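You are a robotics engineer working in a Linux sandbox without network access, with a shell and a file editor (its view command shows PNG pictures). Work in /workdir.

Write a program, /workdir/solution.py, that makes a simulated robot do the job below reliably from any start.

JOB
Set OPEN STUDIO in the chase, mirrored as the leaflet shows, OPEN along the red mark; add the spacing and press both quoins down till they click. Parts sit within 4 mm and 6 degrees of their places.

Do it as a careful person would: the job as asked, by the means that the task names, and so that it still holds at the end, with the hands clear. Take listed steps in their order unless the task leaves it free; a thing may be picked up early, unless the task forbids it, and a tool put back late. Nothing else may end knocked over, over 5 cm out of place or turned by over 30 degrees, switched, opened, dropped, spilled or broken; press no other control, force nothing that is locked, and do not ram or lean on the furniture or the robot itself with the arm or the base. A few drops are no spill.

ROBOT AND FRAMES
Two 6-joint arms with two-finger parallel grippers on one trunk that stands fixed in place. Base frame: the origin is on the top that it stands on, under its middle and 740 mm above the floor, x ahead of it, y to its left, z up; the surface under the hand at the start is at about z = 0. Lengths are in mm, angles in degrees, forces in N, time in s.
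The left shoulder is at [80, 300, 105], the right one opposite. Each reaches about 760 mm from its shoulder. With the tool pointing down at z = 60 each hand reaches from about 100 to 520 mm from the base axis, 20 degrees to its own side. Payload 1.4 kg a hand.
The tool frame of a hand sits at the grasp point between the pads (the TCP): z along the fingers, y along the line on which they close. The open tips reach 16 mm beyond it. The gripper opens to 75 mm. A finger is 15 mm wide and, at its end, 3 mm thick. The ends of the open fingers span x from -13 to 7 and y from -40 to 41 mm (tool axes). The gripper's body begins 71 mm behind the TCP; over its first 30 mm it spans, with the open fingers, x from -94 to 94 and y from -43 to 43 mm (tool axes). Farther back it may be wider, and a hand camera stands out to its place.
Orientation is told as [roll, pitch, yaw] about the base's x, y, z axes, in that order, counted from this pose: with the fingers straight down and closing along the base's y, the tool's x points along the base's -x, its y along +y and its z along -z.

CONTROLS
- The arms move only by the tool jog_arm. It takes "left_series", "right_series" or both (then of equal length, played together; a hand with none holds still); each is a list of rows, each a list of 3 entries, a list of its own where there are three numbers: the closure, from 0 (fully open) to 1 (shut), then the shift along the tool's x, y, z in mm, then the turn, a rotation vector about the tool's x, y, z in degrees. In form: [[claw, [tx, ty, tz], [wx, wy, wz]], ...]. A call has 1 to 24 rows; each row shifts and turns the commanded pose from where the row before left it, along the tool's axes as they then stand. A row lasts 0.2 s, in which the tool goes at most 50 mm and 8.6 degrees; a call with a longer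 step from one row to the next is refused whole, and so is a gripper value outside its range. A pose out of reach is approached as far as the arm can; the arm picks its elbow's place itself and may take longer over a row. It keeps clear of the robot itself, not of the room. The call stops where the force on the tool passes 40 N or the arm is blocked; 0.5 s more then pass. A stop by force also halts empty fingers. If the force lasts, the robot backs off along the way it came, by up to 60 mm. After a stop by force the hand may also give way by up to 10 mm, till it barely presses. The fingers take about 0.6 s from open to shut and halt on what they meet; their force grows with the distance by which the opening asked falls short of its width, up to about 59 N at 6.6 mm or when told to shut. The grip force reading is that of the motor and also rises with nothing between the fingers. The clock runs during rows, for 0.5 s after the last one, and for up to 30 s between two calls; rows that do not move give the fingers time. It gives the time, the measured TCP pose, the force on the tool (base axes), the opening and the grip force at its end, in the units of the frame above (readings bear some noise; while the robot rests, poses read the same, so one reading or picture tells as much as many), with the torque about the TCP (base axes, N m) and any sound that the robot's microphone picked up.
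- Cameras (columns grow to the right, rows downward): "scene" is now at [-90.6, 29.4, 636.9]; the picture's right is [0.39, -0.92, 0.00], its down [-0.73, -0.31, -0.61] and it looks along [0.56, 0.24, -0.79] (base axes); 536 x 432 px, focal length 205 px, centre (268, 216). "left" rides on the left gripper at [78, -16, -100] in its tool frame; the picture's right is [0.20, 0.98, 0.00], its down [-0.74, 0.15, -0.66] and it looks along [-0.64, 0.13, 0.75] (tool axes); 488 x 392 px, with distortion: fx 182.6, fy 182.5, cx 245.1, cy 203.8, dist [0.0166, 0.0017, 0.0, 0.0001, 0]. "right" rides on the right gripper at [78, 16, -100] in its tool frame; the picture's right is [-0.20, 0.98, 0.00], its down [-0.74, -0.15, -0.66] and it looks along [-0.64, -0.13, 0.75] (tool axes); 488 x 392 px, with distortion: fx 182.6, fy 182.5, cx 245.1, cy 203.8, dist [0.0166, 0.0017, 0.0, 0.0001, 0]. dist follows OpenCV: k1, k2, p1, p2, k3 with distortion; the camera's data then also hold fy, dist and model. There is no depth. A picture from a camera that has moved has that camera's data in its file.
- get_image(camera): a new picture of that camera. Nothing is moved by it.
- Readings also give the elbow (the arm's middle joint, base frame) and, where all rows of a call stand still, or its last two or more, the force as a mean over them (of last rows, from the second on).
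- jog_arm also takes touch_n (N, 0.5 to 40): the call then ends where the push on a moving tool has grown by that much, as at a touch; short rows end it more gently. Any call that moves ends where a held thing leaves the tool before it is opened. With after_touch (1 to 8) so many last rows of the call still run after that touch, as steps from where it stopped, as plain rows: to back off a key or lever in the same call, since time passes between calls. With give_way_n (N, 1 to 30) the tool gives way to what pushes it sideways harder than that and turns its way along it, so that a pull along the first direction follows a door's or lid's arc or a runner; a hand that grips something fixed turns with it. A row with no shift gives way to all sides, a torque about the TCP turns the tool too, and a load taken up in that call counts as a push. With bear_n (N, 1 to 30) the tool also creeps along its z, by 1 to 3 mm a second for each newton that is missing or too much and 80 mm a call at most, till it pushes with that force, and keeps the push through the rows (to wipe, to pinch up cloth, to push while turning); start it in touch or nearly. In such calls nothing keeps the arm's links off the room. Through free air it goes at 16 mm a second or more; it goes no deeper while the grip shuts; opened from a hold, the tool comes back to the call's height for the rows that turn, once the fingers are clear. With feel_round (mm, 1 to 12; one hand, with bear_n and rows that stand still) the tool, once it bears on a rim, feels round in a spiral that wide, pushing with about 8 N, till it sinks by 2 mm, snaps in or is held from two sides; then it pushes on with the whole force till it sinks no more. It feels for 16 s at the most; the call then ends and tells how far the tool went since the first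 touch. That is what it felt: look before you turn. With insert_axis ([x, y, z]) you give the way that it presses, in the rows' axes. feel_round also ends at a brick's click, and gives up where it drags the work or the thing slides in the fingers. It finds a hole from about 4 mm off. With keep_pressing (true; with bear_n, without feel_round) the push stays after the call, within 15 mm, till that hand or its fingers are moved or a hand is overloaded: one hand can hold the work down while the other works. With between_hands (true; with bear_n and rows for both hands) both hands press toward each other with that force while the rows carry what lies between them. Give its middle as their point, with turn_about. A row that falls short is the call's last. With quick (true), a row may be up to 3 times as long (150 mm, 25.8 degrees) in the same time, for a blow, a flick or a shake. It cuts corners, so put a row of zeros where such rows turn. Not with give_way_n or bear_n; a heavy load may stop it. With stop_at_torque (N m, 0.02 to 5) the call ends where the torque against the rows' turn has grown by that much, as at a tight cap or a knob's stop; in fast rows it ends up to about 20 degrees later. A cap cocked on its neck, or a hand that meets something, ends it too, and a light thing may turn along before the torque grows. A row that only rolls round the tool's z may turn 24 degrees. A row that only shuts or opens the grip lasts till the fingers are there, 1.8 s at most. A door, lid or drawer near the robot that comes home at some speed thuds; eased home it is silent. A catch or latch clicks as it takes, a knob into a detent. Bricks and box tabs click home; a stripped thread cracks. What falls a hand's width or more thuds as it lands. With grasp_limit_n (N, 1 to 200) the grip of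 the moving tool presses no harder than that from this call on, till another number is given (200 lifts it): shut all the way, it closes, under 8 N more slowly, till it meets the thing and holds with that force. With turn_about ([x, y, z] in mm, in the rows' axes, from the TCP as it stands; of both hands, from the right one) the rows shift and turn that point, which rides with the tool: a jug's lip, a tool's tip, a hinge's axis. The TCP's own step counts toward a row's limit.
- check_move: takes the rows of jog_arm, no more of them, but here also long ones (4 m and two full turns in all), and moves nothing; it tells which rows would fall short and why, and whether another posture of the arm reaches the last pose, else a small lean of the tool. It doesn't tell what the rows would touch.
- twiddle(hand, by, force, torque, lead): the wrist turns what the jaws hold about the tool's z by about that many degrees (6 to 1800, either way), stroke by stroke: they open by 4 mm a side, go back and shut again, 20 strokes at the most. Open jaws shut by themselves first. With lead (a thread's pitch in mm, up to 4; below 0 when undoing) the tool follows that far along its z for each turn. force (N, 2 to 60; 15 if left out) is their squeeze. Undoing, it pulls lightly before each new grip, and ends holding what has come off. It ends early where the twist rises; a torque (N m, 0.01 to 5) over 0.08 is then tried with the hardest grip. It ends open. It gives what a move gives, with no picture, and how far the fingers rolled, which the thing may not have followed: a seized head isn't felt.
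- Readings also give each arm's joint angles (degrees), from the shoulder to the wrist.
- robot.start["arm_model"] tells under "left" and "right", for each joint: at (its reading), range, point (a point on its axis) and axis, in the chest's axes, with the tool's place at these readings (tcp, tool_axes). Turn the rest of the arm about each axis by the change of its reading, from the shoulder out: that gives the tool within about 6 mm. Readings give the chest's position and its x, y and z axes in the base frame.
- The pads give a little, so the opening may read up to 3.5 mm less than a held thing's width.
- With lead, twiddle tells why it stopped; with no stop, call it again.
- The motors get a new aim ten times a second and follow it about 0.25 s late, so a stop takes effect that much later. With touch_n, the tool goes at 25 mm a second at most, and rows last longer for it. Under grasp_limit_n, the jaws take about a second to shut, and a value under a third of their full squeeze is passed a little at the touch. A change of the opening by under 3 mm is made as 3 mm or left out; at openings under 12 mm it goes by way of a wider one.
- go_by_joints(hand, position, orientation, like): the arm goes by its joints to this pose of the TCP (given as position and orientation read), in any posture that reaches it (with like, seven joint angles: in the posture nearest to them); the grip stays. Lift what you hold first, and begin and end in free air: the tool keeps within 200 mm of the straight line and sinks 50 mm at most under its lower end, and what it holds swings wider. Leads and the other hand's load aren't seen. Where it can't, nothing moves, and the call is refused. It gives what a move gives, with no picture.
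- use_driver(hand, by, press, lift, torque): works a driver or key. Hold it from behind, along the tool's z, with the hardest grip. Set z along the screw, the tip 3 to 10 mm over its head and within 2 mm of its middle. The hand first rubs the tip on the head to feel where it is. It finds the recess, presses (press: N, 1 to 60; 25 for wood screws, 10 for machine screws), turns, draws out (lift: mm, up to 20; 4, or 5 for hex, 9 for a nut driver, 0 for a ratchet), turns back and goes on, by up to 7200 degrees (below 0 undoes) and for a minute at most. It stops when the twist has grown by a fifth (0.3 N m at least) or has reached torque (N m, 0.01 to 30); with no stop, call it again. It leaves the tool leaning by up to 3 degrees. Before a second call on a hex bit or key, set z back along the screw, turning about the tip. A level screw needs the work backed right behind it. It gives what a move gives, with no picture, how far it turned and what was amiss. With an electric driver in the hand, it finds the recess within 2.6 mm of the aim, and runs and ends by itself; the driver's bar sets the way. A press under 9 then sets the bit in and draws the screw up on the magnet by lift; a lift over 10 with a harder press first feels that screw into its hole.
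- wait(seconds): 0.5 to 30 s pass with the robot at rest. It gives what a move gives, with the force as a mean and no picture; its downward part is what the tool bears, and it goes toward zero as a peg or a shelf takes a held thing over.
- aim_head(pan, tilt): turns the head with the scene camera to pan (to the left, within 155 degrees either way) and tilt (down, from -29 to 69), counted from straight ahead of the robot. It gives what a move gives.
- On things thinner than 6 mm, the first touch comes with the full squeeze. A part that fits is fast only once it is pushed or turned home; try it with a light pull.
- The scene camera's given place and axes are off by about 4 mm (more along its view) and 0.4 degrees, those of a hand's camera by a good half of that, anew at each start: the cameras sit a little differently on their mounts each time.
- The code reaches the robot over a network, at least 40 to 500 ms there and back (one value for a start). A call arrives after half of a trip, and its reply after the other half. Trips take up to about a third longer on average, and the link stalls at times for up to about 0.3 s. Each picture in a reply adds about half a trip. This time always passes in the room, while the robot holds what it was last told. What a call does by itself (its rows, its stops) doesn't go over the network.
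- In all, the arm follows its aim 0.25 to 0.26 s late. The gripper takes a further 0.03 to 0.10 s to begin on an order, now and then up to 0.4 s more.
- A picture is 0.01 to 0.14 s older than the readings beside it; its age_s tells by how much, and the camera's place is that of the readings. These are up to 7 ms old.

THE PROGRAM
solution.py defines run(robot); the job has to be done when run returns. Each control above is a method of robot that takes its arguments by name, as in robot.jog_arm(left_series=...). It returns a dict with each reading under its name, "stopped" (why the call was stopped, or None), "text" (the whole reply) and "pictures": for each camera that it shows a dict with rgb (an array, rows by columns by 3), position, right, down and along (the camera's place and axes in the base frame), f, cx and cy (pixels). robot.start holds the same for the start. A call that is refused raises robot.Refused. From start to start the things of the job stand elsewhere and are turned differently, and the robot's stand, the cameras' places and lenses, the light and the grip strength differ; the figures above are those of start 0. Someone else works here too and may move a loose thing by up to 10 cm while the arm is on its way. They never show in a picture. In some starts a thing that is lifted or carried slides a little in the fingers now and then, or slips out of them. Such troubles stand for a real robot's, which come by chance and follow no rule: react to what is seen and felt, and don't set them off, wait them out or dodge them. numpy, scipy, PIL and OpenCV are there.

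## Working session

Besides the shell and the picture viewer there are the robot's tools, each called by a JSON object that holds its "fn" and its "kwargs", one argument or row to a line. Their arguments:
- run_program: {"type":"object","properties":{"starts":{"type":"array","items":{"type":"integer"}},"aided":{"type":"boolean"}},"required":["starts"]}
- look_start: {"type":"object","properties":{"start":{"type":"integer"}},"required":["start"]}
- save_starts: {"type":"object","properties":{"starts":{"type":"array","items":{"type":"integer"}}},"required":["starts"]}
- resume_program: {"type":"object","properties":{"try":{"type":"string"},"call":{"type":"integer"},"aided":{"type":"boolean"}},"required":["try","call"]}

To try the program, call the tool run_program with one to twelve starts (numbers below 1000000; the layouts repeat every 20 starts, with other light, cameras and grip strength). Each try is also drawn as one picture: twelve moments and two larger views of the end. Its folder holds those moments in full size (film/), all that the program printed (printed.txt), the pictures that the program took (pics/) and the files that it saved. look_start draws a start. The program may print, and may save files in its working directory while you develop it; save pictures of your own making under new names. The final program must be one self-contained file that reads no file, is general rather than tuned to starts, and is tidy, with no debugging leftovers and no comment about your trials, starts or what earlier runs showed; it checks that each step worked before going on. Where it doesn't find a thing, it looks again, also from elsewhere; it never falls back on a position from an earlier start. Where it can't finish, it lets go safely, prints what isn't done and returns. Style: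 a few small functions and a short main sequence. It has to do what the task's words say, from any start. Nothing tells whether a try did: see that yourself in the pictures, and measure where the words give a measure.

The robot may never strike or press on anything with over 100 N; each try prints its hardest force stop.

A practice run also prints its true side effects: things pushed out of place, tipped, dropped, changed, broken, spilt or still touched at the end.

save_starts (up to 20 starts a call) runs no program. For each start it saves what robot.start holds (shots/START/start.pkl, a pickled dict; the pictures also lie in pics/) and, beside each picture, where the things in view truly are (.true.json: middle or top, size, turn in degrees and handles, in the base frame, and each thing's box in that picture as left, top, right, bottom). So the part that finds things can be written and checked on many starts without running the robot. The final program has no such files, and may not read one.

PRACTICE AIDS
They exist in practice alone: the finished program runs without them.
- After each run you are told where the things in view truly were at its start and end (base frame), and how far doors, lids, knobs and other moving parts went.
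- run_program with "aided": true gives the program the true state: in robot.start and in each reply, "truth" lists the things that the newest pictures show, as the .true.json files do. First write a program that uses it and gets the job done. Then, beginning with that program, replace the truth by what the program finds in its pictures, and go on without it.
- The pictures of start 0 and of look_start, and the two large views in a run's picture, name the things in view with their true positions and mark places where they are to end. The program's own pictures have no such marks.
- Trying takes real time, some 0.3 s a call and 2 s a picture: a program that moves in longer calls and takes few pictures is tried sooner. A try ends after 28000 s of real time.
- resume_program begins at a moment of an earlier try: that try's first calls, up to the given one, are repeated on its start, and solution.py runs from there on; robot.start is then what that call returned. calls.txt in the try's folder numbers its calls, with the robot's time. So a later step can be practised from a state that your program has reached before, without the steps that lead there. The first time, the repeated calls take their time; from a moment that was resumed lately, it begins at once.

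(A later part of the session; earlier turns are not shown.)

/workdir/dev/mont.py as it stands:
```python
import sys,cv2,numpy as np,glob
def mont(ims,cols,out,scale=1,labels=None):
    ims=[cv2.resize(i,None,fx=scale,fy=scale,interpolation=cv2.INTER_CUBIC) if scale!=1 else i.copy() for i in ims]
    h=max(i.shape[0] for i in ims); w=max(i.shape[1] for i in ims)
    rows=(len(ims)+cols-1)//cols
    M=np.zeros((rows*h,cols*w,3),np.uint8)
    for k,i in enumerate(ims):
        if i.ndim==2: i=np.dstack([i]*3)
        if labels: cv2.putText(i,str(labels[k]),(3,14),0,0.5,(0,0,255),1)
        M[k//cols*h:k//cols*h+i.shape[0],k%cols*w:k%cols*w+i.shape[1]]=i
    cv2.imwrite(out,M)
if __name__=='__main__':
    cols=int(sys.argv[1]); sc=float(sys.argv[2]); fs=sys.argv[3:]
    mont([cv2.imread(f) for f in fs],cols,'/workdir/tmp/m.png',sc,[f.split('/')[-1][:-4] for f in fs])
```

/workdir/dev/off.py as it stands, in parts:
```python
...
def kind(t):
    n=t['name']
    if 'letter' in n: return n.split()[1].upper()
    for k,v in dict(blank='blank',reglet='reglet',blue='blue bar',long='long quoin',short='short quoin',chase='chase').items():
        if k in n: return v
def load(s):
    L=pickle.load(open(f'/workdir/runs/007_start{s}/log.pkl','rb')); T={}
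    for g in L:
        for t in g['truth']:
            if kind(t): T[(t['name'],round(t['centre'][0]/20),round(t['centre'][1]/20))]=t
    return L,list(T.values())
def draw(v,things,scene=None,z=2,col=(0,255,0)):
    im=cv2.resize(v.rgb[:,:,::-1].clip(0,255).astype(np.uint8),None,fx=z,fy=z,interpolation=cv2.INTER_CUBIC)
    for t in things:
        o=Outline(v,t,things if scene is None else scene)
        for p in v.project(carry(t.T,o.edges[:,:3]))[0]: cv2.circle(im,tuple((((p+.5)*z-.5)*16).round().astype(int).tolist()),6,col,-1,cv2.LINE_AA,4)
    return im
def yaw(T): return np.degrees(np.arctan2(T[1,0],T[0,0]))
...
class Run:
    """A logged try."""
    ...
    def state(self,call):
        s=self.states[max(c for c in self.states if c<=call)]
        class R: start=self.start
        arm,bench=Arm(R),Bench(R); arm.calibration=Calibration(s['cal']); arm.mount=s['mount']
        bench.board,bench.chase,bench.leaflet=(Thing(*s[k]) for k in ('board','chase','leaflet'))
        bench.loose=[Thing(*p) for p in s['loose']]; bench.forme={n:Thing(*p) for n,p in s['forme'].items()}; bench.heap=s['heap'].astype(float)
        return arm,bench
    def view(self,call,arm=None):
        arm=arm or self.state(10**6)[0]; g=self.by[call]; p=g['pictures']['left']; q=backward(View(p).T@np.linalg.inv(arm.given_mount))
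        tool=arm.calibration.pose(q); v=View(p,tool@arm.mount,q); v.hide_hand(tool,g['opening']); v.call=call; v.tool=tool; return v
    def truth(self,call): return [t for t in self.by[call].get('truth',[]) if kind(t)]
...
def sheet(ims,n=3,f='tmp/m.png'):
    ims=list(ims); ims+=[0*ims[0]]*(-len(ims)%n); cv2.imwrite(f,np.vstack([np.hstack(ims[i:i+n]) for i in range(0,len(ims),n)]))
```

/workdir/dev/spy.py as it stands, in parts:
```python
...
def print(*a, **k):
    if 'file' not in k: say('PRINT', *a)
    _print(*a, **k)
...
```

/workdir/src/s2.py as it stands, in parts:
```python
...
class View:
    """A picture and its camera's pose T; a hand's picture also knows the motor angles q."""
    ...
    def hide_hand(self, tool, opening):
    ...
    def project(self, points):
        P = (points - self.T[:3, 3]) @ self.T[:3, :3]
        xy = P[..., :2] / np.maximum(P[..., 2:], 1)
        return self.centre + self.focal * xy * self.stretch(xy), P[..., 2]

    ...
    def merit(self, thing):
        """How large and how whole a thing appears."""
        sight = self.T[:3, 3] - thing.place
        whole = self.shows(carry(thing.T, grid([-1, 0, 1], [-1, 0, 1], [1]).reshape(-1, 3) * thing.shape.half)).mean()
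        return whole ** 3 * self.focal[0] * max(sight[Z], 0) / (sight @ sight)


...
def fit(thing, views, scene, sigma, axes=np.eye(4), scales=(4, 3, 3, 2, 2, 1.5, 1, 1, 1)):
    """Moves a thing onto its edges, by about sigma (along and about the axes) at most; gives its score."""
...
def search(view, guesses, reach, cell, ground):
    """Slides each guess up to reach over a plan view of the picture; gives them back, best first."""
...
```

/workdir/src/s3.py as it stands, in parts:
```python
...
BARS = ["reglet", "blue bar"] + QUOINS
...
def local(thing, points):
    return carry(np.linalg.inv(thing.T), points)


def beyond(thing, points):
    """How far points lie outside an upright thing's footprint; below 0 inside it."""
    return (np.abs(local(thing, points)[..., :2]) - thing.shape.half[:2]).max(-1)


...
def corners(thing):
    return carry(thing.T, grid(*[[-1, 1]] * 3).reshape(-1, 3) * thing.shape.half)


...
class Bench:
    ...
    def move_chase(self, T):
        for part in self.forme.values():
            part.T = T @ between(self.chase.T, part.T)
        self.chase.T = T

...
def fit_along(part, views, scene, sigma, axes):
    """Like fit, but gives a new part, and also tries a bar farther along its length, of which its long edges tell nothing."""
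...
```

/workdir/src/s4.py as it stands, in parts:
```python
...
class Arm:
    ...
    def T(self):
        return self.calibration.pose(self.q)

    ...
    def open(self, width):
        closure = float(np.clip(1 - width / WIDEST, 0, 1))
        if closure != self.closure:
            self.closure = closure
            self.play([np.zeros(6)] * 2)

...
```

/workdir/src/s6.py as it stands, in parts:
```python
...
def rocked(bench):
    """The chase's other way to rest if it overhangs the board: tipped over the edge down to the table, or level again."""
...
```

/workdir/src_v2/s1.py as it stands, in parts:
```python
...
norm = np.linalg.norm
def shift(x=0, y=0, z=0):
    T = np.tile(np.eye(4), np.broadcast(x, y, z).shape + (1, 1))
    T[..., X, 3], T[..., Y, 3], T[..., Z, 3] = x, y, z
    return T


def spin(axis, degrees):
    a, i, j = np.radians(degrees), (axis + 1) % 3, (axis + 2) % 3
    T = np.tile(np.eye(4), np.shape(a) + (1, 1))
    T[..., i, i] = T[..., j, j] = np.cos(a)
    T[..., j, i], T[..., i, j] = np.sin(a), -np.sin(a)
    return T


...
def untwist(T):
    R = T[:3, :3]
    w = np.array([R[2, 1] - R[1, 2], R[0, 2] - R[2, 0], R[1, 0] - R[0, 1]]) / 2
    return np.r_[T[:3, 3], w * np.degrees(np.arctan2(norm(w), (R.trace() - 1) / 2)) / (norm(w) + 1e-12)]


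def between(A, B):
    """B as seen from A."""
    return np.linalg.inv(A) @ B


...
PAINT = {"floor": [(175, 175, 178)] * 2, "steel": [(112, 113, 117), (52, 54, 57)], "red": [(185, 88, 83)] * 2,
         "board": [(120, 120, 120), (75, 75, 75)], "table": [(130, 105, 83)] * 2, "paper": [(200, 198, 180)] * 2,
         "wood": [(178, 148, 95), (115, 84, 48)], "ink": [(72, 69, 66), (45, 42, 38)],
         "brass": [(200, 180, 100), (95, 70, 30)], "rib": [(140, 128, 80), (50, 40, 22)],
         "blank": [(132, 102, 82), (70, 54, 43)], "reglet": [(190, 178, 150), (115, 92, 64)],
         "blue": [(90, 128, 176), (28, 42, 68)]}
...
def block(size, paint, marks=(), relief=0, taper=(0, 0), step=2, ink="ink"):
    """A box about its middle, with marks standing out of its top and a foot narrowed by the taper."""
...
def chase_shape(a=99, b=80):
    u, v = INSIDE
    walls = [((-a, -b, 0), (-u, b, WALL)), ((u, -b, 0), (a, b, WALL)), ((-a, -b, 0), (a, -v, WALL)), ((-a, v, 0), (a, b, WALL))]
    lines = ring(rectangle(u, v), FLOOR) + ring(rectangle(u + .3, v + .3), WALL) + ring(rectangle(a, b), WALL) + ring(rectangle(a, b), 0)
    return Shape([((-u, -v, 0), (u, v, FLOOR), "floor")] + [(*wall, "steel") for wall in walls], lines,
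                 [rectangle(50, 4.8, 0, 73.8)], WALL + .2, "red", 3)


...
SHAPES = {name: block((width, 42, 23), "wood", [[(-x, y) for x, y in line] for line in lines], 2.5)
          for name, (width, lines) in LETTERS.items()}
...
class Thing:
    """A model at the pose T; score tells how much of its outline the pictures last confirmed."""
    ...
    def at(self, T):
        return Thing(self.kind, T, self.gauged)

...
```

View /workdir/tmp/m.png

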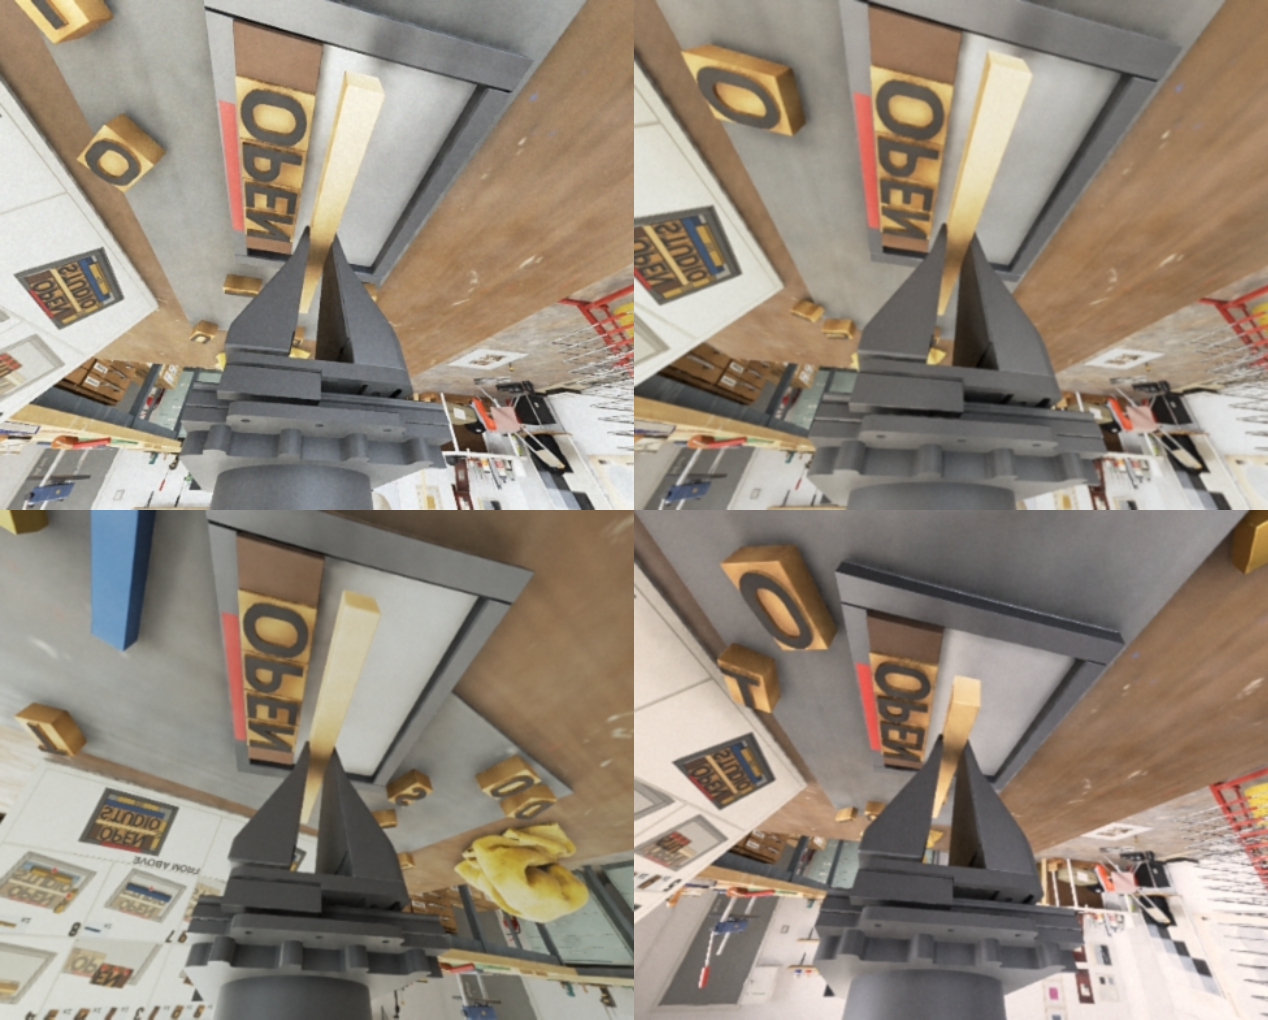

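```bash
cd /workdir && python - <<'EOF'
exec(open('/workdir/dev/off.py').read())
r=Run('021_start7'); print(r.truth(481)[0]); print([ (t['name'],{k:t[k] for k in t if k not in('name',)}) for t in r.truth(481) if kind(t)=='reglet'])
EOF
cat > tmp/b1.py <<'EOF'
"""Collects views of bars with reference poses."""
exec(open('/workdir/dev/off.py').read())
def tpose(t,k):
    y=t.get('yaw',t.get('turn',t.get('yaw_deg',t.get('turn_deg',0))))
    return shift(*t['centre'])@spin(Z,y)
def job(name):
    r=Run(name); out=[]; keys=sorted(r.states)
    for c in sorted(r.by):
        g=r.by[c]
        if 'left' not in g['pictures'] or 'opening' not in g or c<keys[0]+1: continue
        tr=r.truth(c); bars=[t for t in tr if kind(t) in BARS]; ch=[t for t in tr if kind(t)=='chase']
        if not bars or not ch: continue
        arm,bench=r.state(c); v=r.view(c,arm); C=tpose(ch[0],0)@shift(z=-8)
        if abs(ch[0]['centre'][2]-17)>1: continue
        ch0=bench.chase.at(bench.chase.T)
        if fit(ch0,[v],[*bench.scene()[:-3],bench.board],(4,4,.06,.03,.03,3))<.4: continue
        bench.move_chase(ch0.T)
        M=shift(*bench.chase.place)@spin(Z,yaw(bench.chase.T))@np.linalg.inv(C)
        for t in bars:
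            k=kind(t); T=M@tpose(t,k); p=Thing(k,T); z=t['centre'][2]
            held=z>45; inch=beyond(bench.chase,p.place)<0
            if not held and abs(z-(SHAPES[k].half[Z]+(13.6 if inch else 9)))>1.2: continue
            if v.merit(p)<(.0 if held else .7) : continue
            scene=[o for o in bench.scene() if o.kind!=k]
            fit(p,[v],scene,(.05,4,2 if held else .3,2 if held else .2,3 if held else .2,3))
            if p.score<.4 or p.expected<60: continue
            out.append(dict(name=name,call=c,kind=k,T=p.T,mode='held' if held else 'set' if inch else 'loose',scene=[(o.kind,o.T) for o in scene],pic=g['pictures']['left'],VT=v.T,tool=v.tool,opening=g['opening']))
    # thin out
    keep=[];cnt=Counter()
    rng=np.random.default_rng(0)
    for i in rng.permutation(len(out)):
        o=out[i]; key=(o['kind'],o['mode']); cnt[key]+=1
        if cnt[key]<=(4 if o['kind']=='reglet' else 2): keep.append(o)
    return keep
names=[os.path.basename(d) for d in sorted(glob.glob('runs/02[01]_*'))]
with Pool(2) as P: R=sum(P.map(job,names,1),[])
pickle.dump(R,open('tmp/bars.pkl','wb')); print(Counter((o['kind'],o['mode']) for o in R))
EOF
```

```text
{'name': 'type chase', 'centre': [333.0, 205.0, 17.0], 'size': [198.0, 160.0, 16.0], 'yaw': -135.0, 'tilt': 0, 'foot_top_z': [9.0, 25.0]}
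[('pale wooden reglet', {'centre': [332.0, 190.0, 84.0], 'size': [153.0, 13.0, 18.0], 'yaw': 45.0, 'tilt': 1, 'foot_top_z': [73.0, 94.0]})]
```

```bash
cd /workdir && sed -i "s/            if not held and abs/            if t['tilt']>2 and abs(t['tilt']-180)>2 or abs(np.ptp(t['foot_top_z'])-2*SHAPES[k].half[Z])>(6 if held else 1.5): continue\n            if not held and abs/" tmp/b1.py && time python tmp/b1.py
cat > tmp/b2.py <<'EOF'
exec(open('/workdir/dev/off.py').read())
if len(sys.argv)>1: exec(open(sys.argv[1]).read())
R=pickle.load(open('tmp/bars.pkl','rb'))
def prep(o):
    v=View(o['pic'],o['VT']); v.hide_hand(o['tool'],o['opening']); return v,[Thing(*x) for x in o['scene']]
def job(o):
    v,scene=prep(o); res=[]
    for s in (0,12,-12,22,-22):
        p=Thing(o['kind'],o['T']@shift(s))
        if o['mode']=='held': q=fit_along(p,[v],scene,(3,.3,.3,.4,.8,.4),o['tool'])
        else: q=fit_along(p,[v],scene,(4,4,.2,.3,.3,4),np.eye(4))
        res.append(between(o['T'],q.T)[X,3]); 
        if s==0: sc=q.score
    return res+[sc]
if __name__=='__main__':
    with Pool(2) as P: E=np.array(P.map(job,R,4))
    np.save('tmp/bE.npy',E)
    for k in BARS:
        for m in ('held','loose','set'):
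            i=[j for j,o in enumerate(R) if o['kind']==k and o['mode']==m]
            if i: print('%-12s %-6s n%3d wrong at 0: %3d   wrong at 12: %3d/%d  at 22: %3d  rms0 %.1f score %.2f'%(k,m,len(i),(abs(E[i,0])>5).sum(),(abs(E[i,1:3])>5).sum(),2*len(i),(abs(E[i,3:5])>5).sum(),np.sqrt(np.mean(np.minimum(E[i,0]**2,25))),np.median(E[i,5])))
EOF
time python tmp/b2.py
```

```text
Counter({('reglet', 'set'): 65, ('blue bar', 'loose'): 33, ('long quoin', 'loose'): 29, ('reglet', 'loose'): 27, ('blue bar', 'set'): 22, ('reglet', 'held'): 16, ('blue bar', 'held'): 16, ('long quoin', 'held'): 16, ('long quoin', 'set'): 15})
reglet       held   n 16 wrong at 0:   4   wrong at 12:   7/32  at 22:  17  rms0 2.6 score 0.58
reglet       loose  n 27 wrong at 0:   8   wrong at 12:  16/54  at 22:  16  rms0 3.0 score 0.89
reglet       set    n 65 wrong at 0:   0   wrong at 12:   0/130  at 22:   0  rms0 0.9 score 0.78
blue bar     held   n 16 wrong at 0:   0   wrong at 12:   0/32  at 22:   9  rms0 0.4 score 0.73
blue bar     loose  n 33 wrong at 0:   3   wrong at 12:   6/66  at 22:   6  rms0 2.0 score 0.88
blue bar     set    n 22 wrong at 0:   0   wrong at 12:   0/44  at 22:   0  rms0 0.5 score 0.79
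long quoin   held   n 16 wrong at 0:   0   wrong at 12:   0/32  at 22:   0  rms0 0.1 score 0.76
long quoin   loose  n 29 wrong at 0:   1   wrong at 12:   2/58  at 22:   6  rms0 1.6 score 0.79
long quoin   set    n 15 wrong at 0:   0   wrong at 12:   0/30  at 22:   3  rms0 0.8 score 0.74
real	0m45.207s
user	1m22.366s
sys	0m2.440s

real	1m22.327s
user	2m41.087s
sys	0m0.388s
```

```bash
cd /workdir && cat > tmp/b3.py <<'EOF'
sys_argv=__import__('sys').argv; a=sys_argv[1:]; del sys_argv[1:]
exec(open('/workdir/tmp/b2.py').read().split("if __name__")[0])
E=np.load('tmp/bE.npy'); ims=[]
for o,e in zip(R,E):
    if abs(e[0])>5 and o['mode'] in a:
        v,scene=prep(o); p=Thing(o['kind'],o['T']); print(o['name'],o['call'],o['kind'],e)
        im=draw(v,[p],scene,2); q=p.at(p.T@shift(e[0]))
        for c in corners(q): cv2.circle(im,tuple((v.project(c)[0]*2).astype(int).tolist()),2,(0,0,255),-1)
        u,w=(v.project(p.place)[0]*2).astype(int); im=np.pad(im,((400,400),(400,400),(0,0)))[w+400-200:w+400+130,u+400-165:u+400+165]; ims.append(im)
sheet(ims[:12],4)
EOF
python tmp/b3.py loose
```

```text
020_start2 69 blue bar [-6.8 -6.8 -6.8 -6.7 -6.7  0.9]
020_start8 84 long quoin [-6.2 -6.2 -6.3 -6.2 -6.2  0.9]
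020_start8 84 blue bar [-7.1 -7.1 -7.1 -7.  -7.   0.9]
021_start10 101 reglet [-7.6 -7.6 -7.6 -7.5 -7.6  0.6]
021_start10 430 reglet [-12.1 -12.1 -12.1 -12.1 -12.1   0.8]
021_start12 73 reglet [-6.  -6.  -6.  -6.  -6.   0.9]
021_start13 75 reglet [7.4 7.2 7.2 7.3 7.3 0.8]
021_start14 60 reglet [-6.7 -6.6 -6.7 -6.7 -6.7  0.9]
021_start15 65 reglet [8.7 8.7 8.6 8.6 8.6 0.9]
021_start16 68 blue bar [-11.7 -11.7 -11.7 -11.7 -11.7   0.9]
021_start4 64 reglet [6.5 6.5 6.6 6.5 6.5 0.9]
021_start7 244 reglet [-7.8 -7.8 -7.8 -7.8 -7.8  0.8]
```

View /workdir/tmp/m.png

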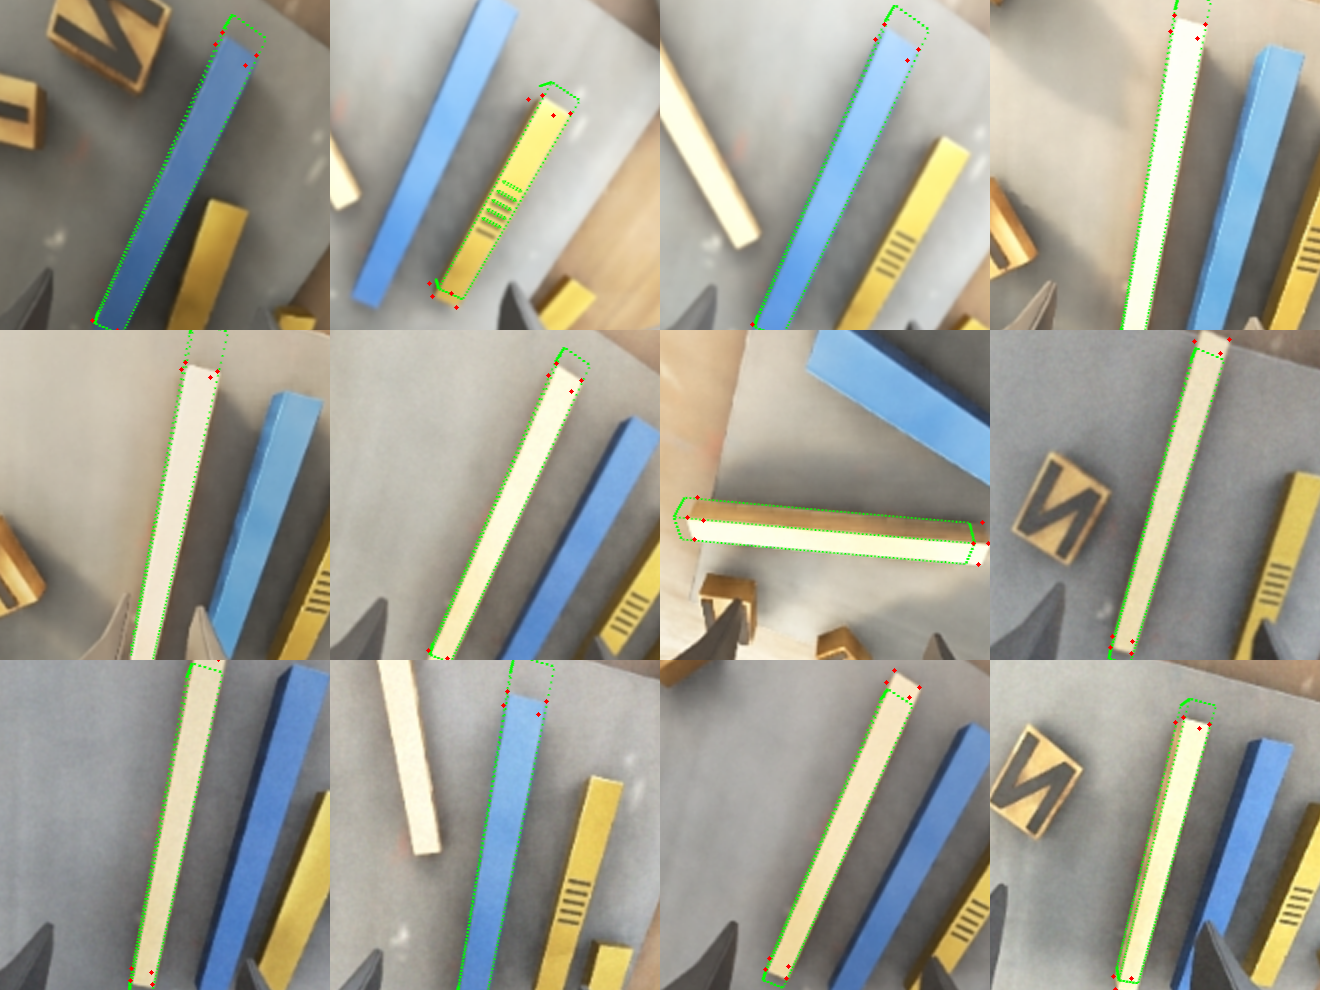

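```bash
cd /workdir && python - <<'EOF'
import pickle
R=pickle.load(open('tmp/bars.pkl','rb')); pickle.dump(R,open('tmp/bars_all.pkl','wb'))
import numpy as np
S=[o for i,o in enumerate(R) if o['mode']=='held' or o['mode']=='set' and i%2==0]
pickle.dump(S,open('tmp/bars.pkl','wb')); print(len(S))
EOF
cat > tmp/v1.py <<'EOF'
PAINT['floor']=[(155,155,158)]*2; PAINT['reglet']=[(205,190,155),(135,108,72)]
SHAPES['reglet']=block((153, 13, 18), "reglet"); SHAPES['chase']=chase_shape()
EOF
cat > tmp/v2.py <<'EOF'
exec(open('tmp/v1.py').read())
def fit_along(part, views, scene, sigma, axes):
    steps = (0, -8, 8, -16, 16, -28, 28) if part.kind in BARS and abs(part.T[Z, X]) < .5 else (0,)
    tries = [part.at(part.T @ shift(step)) for step in steps]
    for moved in tries:
        fit(moved, views, [thing for thing in scene if thing is not part], sigma, axes)
    even = .55 * max(moved.score for moved in tries)
    return max(tries, key=lambda moved: moved.expected * (moved.score - even) - .1 * norm(moved.place - part.place))
EOF
python tmp/b2.py tmp/v1.py; python tmp/b2.py tmp/v2.py
```

```text
106
reglet       held   n 16 wrong at 0:   3   wrong at 12:   7/32  at 22:  22  rms0 2.2 score 0.68
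reglet       set    n 39 wrong at 0:   0   wrong at 12:   0/78  at 22:   0  rms0 0.9 score 0.81
blue bar     held   n 16 wrong at 0:   0   wrong at 12:   0/32  at 22:  10  rms0 0.4 score 0.76
blue bar     set    n 12 wrong at 0:   0   wrong at 12:   0/24  at 22:   0  rms0 0.6 score 0.79
long quoin   held   n 16 wrong at 0:   0   wrong at 12:   0/32  at 22:   0  rms0 0.1 score 0.76
long quoin   set    n  7 wrong at 0:   0   wrong at 12:   0/14  at 22:   0  rms0 0.9 score 0.78
reglet       held   n 16 wrong at 0:   3   wrong at 12:   8/32  at 22:  23  rms0 2.2 score 0.65
reglet       set    n 39 wrong at 0:   0   wrong at 12:   0/78  at 22:   0  rms0 0.9 score 0.81
blue bar     held   n 16 wrong at 0:   0   wrong at 12:   0/32  at 22:  10  rms0 0.4 score 0.76
blue bar     set    n 12 wrong at 0:   0   wrong at 12:   0/24  at 22:   0  rms0 0.6 score 0.79
long quoin   held   n 16 wrong at 0:   0   wrong at 12:   0/32  at 22:   0  rms0 0.1 score 0.76
long quoin   set    n  7 wrong at 0:   0   wrong at 12:   0/14  at 22:   0  rms0 0.9 score 0.78
```

```bash
cd /workdir && cat > tmp/b4.py <<'EOF'
sys_argv=__import__('sys').argv
exec(open('/workdir/tmp/b2.py').read().split("if __name__")[0])
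E=np.load('tmp/bE.npy'); ims=[]
for o,e in zip(R,E):
    if o['mode']=='held' and o['kind']=='reglet' and (abs(e[0])>5 or len(ims)%2==1 and len(ims)<6):
        v,scene=prep(o); p=Thing(o['kind'],o['T']); print(o['name'],o['call'],o['kind'],e)
        for s in (0,-8,8,-16,16,-28,28):
            q=p.at(p.T@shift(s)); fit(q,[v],scene,(3,.3,.3,.4,.8,.4),o['tool']); print('    ',s,'->%.1f'%between(p.T,q.T)[X,3],'score %.2f exp %.0f'%(q.score,q.expected))
        im=draw(v,[p],scene,3); q=p.at(p.T@shift(e[0]))
        for c in corners(q): cv2.circle(im,tuple((v.project(c)[0]*3).astype(int).tolist()),3,(0,0,255),-1)
        ims.append(im[60:800,600:1000])
sheet(ims[:6],6)
EOF
python tmp/b4.py tmp/v2.py | head -40
```

```text
020_start0 525 reglet [6.7 6.5 6.5 6.4 6.4 0.7]
     0 ->-0.5 score 0.69 exp 112
     -8 ->-6.6 score 0.63 exp 102
     8 ->6.7 score 0.66 exp 129
     -16 ->-16.3 score 0.60 exp 86
     16 ->17.2 score 0.55 exp 148
     -28 ->-26.0 score 0.44 exp 98
     28 ->27.6 score 0.50 exp 139
020_start3 727 reglet [ 0.1  0.1  0.1 -5.2 -5.2  0.7]
     0 ->0.1 score 0.74 exp 132
     -8 ->-5.3 score 0.68 exp 115
     8 ->6.3 score 0.45 exp 130
     -16 ->-13.6 score 0.62 exp 130
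     16 ->13.1 score 0.44 exp 124
     -28 ->-27.9 score 0.57 exp 112
     28 ->23.6 score 0.38 exp 116
020_start5 605 reglet [7.5 7.6 7.1 7.3 7.3 0.7]
     0 ->-0.0 score 0.74 exp 114
     -8 ->-6.1 score 0.69 exp 103
     8 ->7.5 score 0.71 exp 131
     -16 ->-13.8 score 0.66 exp 92
     16 ->17.7 score 0.60 exp 152
     -28 ->-26.5 score 0.51 exp 97
     28 ->27.6 score 0.61 exp 126
020_start6 546 reglet [-0.3 -0.6 -0.6  8.2  8.2  0.8]
     0 ->-0.3 score 0.78 exp 109
     -8 ->-5.9 score 0.70 exp 100
     8 ->8.3 score 0.71 exp 128
     -16 ->-16.5 score 0.66 exp 85
     16 ->18.3 score 0.59 exp 148
     -28 ->-26.7 score 0.50 exp 95
     28 ->27.1 score 0.56 exp 133
021_start16 879 reglet [-17.9  -0.2 -17.9   0.1   0.1   0.6]
     0 ->-0.0 score 0.55 exp 158
     -8 ->-9.7 score 0.46 exp 160
     8 ->7.1 score 0.34 exp 152
     -16 ->-17.9 score 0.55 exp 166
     16 ->15.5 score 0.33 exp 146
     -28 ->-28.2 score 0.40 exp 118
     28 ->27.6 score 0.26 exp 134
```

View /workdir/tmp/m.png

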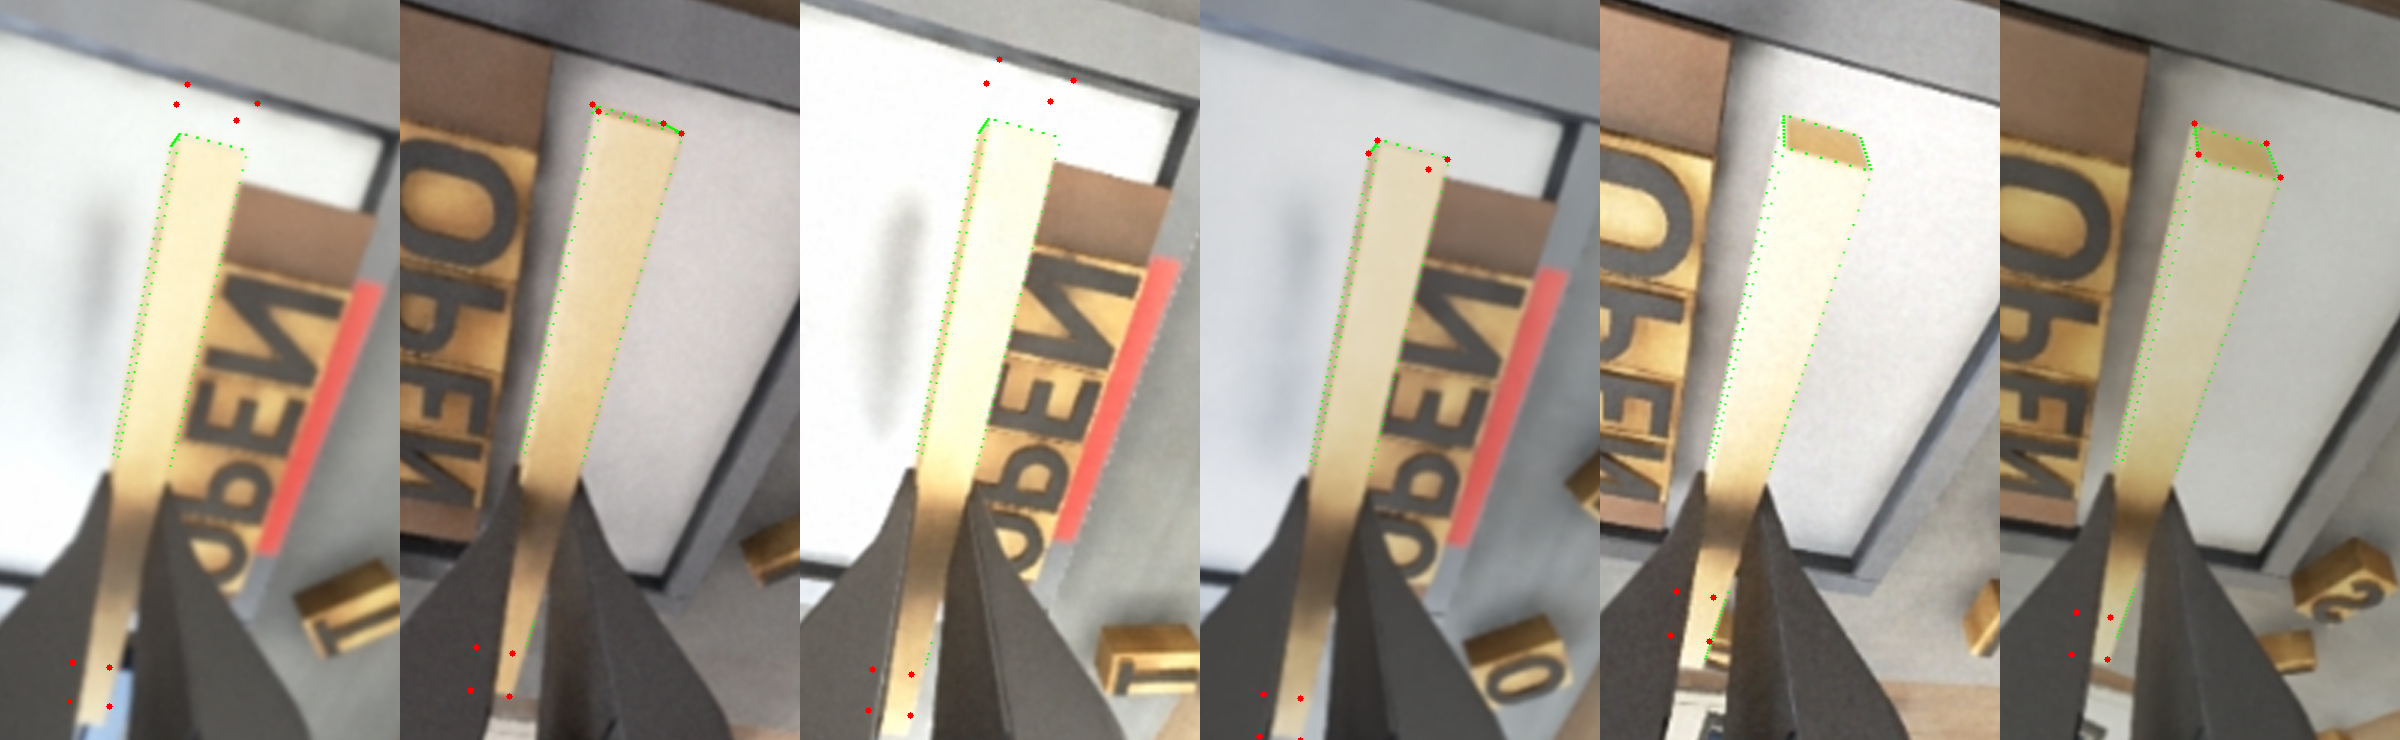

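```bash
cd /workdir && cat > tmp/v3.py <<'EOF'
exec(open('tmp/v1.py').read())
def fit_along(part, views, scene, sigma, axes):
    steps = (0, -8, 8, -16, 16, -26, 26) if part.kind in BARS and abs(part.T[Z, X]) < .5 else (0,)
    tries = [part.at(part.T @ shift(step)) for step in steps]
    for moved in tries:
        fit(moved, views, [thing for thing in scene if thing is not part], sigma, axes)
    return max(tries, key=lambda moved: moved.score - .002 * norm(moved.place - part.place))
EOF
sed 's/^exec.*//' tmp/v3.py > tmp/v4.py
python tmp/b2.py tmp/v4.py; cp tmp/bars_all.pkl tmp/bars.pkl; python tmp/b2.py tmp/v3.py; python - <<'EOF'
import numpy as np,pickle
E=np.load('/workdir/tmp/bE.npy'); R=pickle.load(open('/workdir/tmp/bars.pkl','rb'))
for o,e in zip(R,E):
    if o['mode']!='held' and np.ptp(e[:5])>4 or o['mode']=='held' and np.ptp(e[:3])>4: print(o['name'],o['call'],o['kind'],o['mode'],e.round(1))
EOF
```

```text
reglet       held   n 16 wrong at 0:   4   wrong at 12:   6/32  at 22:  10  rms0 2.6 score 0.58
reglet       set    n 39 wrong at 0:   0   wrong at 12:   0/78  at 22:   0  rms0 0.9 score 0.79
blue bar     held   n 16 wrong at 0:   0   wrong at 12:   0/32  at 22:   1  rms0 0.4 score 0.73
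blue bar     set    n 12 wrong at 0:   0   wrong at 12:   0/24  at 22:   0  rms0 0.6 score 0.77
long quoin   held   n 16 wrong at 0:   0   wrong at 12:   0/32  at 22:   0  rms0 0.1 score 0.76
long quoin   set    n  7 wrong at 0:   0   wrong at 12:   0/14  at 22:   0  rms0 0.9 score 0.74
reglet       held   n 16 wrong at 0:   2   wrong at 12:   7/32  at 22:  10  rms0 1.8 score 0.69
reglet       loose  n 27 wrong at 0:   8   wrong at 12:  16/54  at 22:  16  rms0 3.0 score 0.91
reglet       set    n 65 wrong at 0:   0   wrong at 12:   0/130  at 22:   1  rms0 0.9 score 0.81
blue bar     held   n 16 wrong at 0:   0   wrong at 12:   0/32  at 22:   1  rms0 0.4 score 0.76
blue bar     loose  n 33 wrong at 0:   3   wrong at 12:   6/66  at 22:   6  rms0 2.0 score 0.88
blue bar     set    n 22 wrong at 0:   0   wrong at 12:   0/44  at 22:   0  rms0 0.5 score 0.79
long quoin   held   n 16 wrong at 0:   0   wrong at 12:   0/32  at 22:   0  rms0 0.1 score 0.76
long quoin   loose  n 29 wrong at 0:   1   wrong at 12:   2/58  at 22:   3  rms0 1.6 score 0.79
long quoin   set    n 15 wrong at 0:   0   wrong at 12:   0/30  at 22:   0  rms0 0.8 score 0.78
020_start0 63 long quoin loose [ 0.4 -4.5 -4.5 -4.5 -4.5  0.7]
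020_start5 605 reglet held [ -0.    7.6  -1.6   7.3 -11.2   0.7]
020_start6 66 long quoin loose [0.4 0.4 0.4 5.4 0.4 0.8]
020_start8 483 reglet held [ 0.1 10.6 -2.5 31.4 -5.7  0.6]
021_start12 450 reglet held [-16.2  -2.1 -10.9  -2.1 -22.2   0.7]
021_start16 998 reglet set [-0.5 -0.4 -0.5 21.4 -0.5  0.8]
021_start16 879 reglet held [ -0.   -0.2 -17.9  -0.2   0.1   0.6]
021_start17 861 reglet held [-0.4  3.7 -4.4 13.8 -6.4  0.6]
021_start18 591 reglet held [-19.4 -17.3 -15.3  12.9 -25.5   0.8]
021_start7 481 reglet held [  0.5   1.1 -21.7   3.2 -23.7   0.6]
```

```bash
cd /workdir && python - <<'EOF'
import pickle
R=pickle.load(open('tmp/bars_all.pkl','rb')); pickle.dump([o for o in R if o['mode']=='held'],open('tmp/bars.pkl','wb'))
EOF
for w in .006 .01 .015; do sed "s/\.002 \*/$w */" tmp/v3.py > tmp/v5.py; echo $w; python tmp/b2.py tmp/v5.py; done; grep -h "slid" runs/02[01]_*/log.txt | python -c "
import sys,re,numpy as np
A=np.array([[float(x) for x in re.search(r'slid \[(.*?)\]',l).group(1).split()] for l in sys.stdin if 'slid [' in l])
print(len(A)); print(A[(abs(A[:,0])>4)|(abs(A[:,1])>4)|(abs(A[:,2])>5)].tolist())"
```

```text
.006
reglet       held   n 16 wrong at 0:   1   wrong at 12:  13/32  at 22:  19  rms0 1.3 score 0.67
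blue bar     held   n 16 wrong at 0:   0   wrong at 12:   0/32  at 22:   8  rms0 0.4 score 0.76
long quoin   held   n 16 wrong at 0:   0   wrong at 12:   0/32  at 22:   0  rms0 0.1 score 0.76
.01
reglet       held   n 16 wrong at 0:   0   wrong at 12:  18/32  at 22:  24  rms0 0.5 score 0.67
blue bar     held   n 16 wrong at 0:   0   wrong at 12:   0/32  at 22:  12  rms0 0.4 score 0.76
long quoin   held   n 16 wrong at 0:   0   wrong at 12:   0/32  at 22:   0  rms0 0.1 score 0.76
.015
reglet       held   n 16 wrong at 0:   0   wrong at 12:  22/32  at 22:  31  rms0 0.5 score 0.67
blue bar     held   n 16 wrong at 0:   0   wrong at 12:   2/32  at 22:  21  rms0 0.4 score 0.76
long quoin   held   n 16 wrong at 0:   0   wrong at 12:   0/32  at 22:   0  rms0 0.1 score 0.76
375
[[-0.6, -0.5, 8.1], [6.0, -1.4, 0.1], [3.0, -0.7, -11.3], [4.0, -9.1, -9.2], [-1.6, -2.3, 9.9], [-8.6, 1.4, 0.3], [6.1, -3.5, -16.0], [-1.5, 6.3, -0.0], [-7.1, 1.3, -0.3], [4.8, -2.8, -10.1], [0.3, -4.8, -8.6], [-14.5, 2.8, -0.2], [0.0, -4.8, 0.1], [-1.5, 7.5, -2.4], [-5.8, -0.1, -0.3], [-1.6, 4.2, 0.6], [-2.5, -0.8, 8.9], [-0.5, -5.0, 0.5], [-17.2, 2.7, -0.0], [-17.3, 3.1, 1.2], [0.9, -4.9, -0.0], [0.2, 0.8, -8.1], [16.6, -5.8, -1.4], [-13.7, 6.9, 2.4], [-12.5, 1.5, 0.3], [7.0, -6.4, -8.3], [-14.4, 4.9, 1.7], [-1.0, 4.3, -0.1]]
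```

```bash
cd /workdir && cat > tmp/q4.py <<'EOF'
exec(open('/workdir/dev/off.py').read())
r=Run('021_start16'); arm,bench=r.state(1570)
print('chase in board',local(bench.board,bench.chase.place),yaw(between(bench.board.T,bench.chase.T)))
c=[x for x in r.by if 1580<x<=1586][-1]; v=r.view(c,arm); print(c,[(t['centre'],t['tilt']) for t in r.truth(c) if kind(t)=='chase'])
ims=[]
for T in (bench.chase.T,*rocked(bench)):
    ch=bench.chase.at(T); fit(ch,[v],[*bench.scene()[:-3],bench.board],(4,4,.06,.03,.03,3)); print(ch.score,ch.expected,untwist(between(bench.chase.T,ch.T)))
    ims.append(draw(v,[ch],[ch,*bench.scene()[:-3],bench.board],2)[:560,130:830])
sheet(ims,2)
for d in sorted(glob.glob('runs/02[01]_*')+glob.glob('runs/019_*')):
    r=Run(os.path.basename(d)); arm,bench=r.state(200); tl=[t['tilt'] for c in r.by for t in r.truth(c) if kind(t)=='chase']
    print(d,local(bench.board,bench.chase.place)[:2],'%.0f'%yaw(between(bench.board.T,bench.chase.T)),len(list(rocked(bench))),'true tilts',dict(Counter(tl)))
EOF
python tmp/q4.py
```

```text
chase in board [-19.7 -99.    5.1] -100.18204165940851
1586 [([306.0, 260.0, 17.0], 0)]
0.5352639693271789 339.3279099410738 [-1.3  0.7 -0.   0.  -0.  -0.3]
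0.600030101478877 341.40573558736986 [-4.7  0.9  4.4 -1.1  6.7 -1.3]
runs/019_start0 [ 21.8 -69.2] 1 0 true tilts {0: 151}
runs/019_start19 [  -1.6 -144.4] 92 1 true tilts {5: 162}
runs/019_start2 [  1.3 -40.6] -0 0 true tilts {0: 132}
runs/019_start9 [  -5.5 -132.8] -178 1 true tilts {0: 102, 6: 59}
runs/020_start0 [ 21.8 -69.1] 2 0 true tilts {0: 130}
runs/020_start2 [  0.9 -40.8] 0 0 true tilts {0: 139}
runs/020_start3 [-17.6 -72.1] -89 0 true tilts {0: 199}
runs/020_start5 [  0.8 -40.7] 0 0 true tilts {0: 124}
runs/020_start6 [  1.6 -40.8] -0 0 true tilts {0: 117}
runs/020_start8 [ -0.2 -41. ] 0 0 true tilts {0: 105}
runs/021_start10 [  2.1 -40.3] -0 0 true tilts {0: 111}
runs/021_start11 [-16.1 -63.5] 3 0 true tilts {0: 135}
runs/021_start12 [  1.7 -40.6] -0 0 true tilts {0: 107}
runs/021_start13 [ 17.4 -90. ] -104 0 true tilts {0: 180}
runs/021_start14 [ -0.7 -41. ] 0 0 true tilts {0: 159}
runs/021_start15 [ 19.1 -85.9] -81 0 true tilts {0: 104}
runs/021_start16 [-19.1 -98.1] -100 1 true tilts {0: 252}
runs/021_start17 [-12.8 -78. ] -68 0 true tilts {0: 128}
runs/021_start18 [  0.3 -41.1] 0 0 true tilts {0: 143}
runs/021_start4 [ 18.2 -69.9] -76 0 true tilts {0: 139}
runs/021_start7 [  1.2 -40.4] 0 0 true tilts {0: 125}
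```

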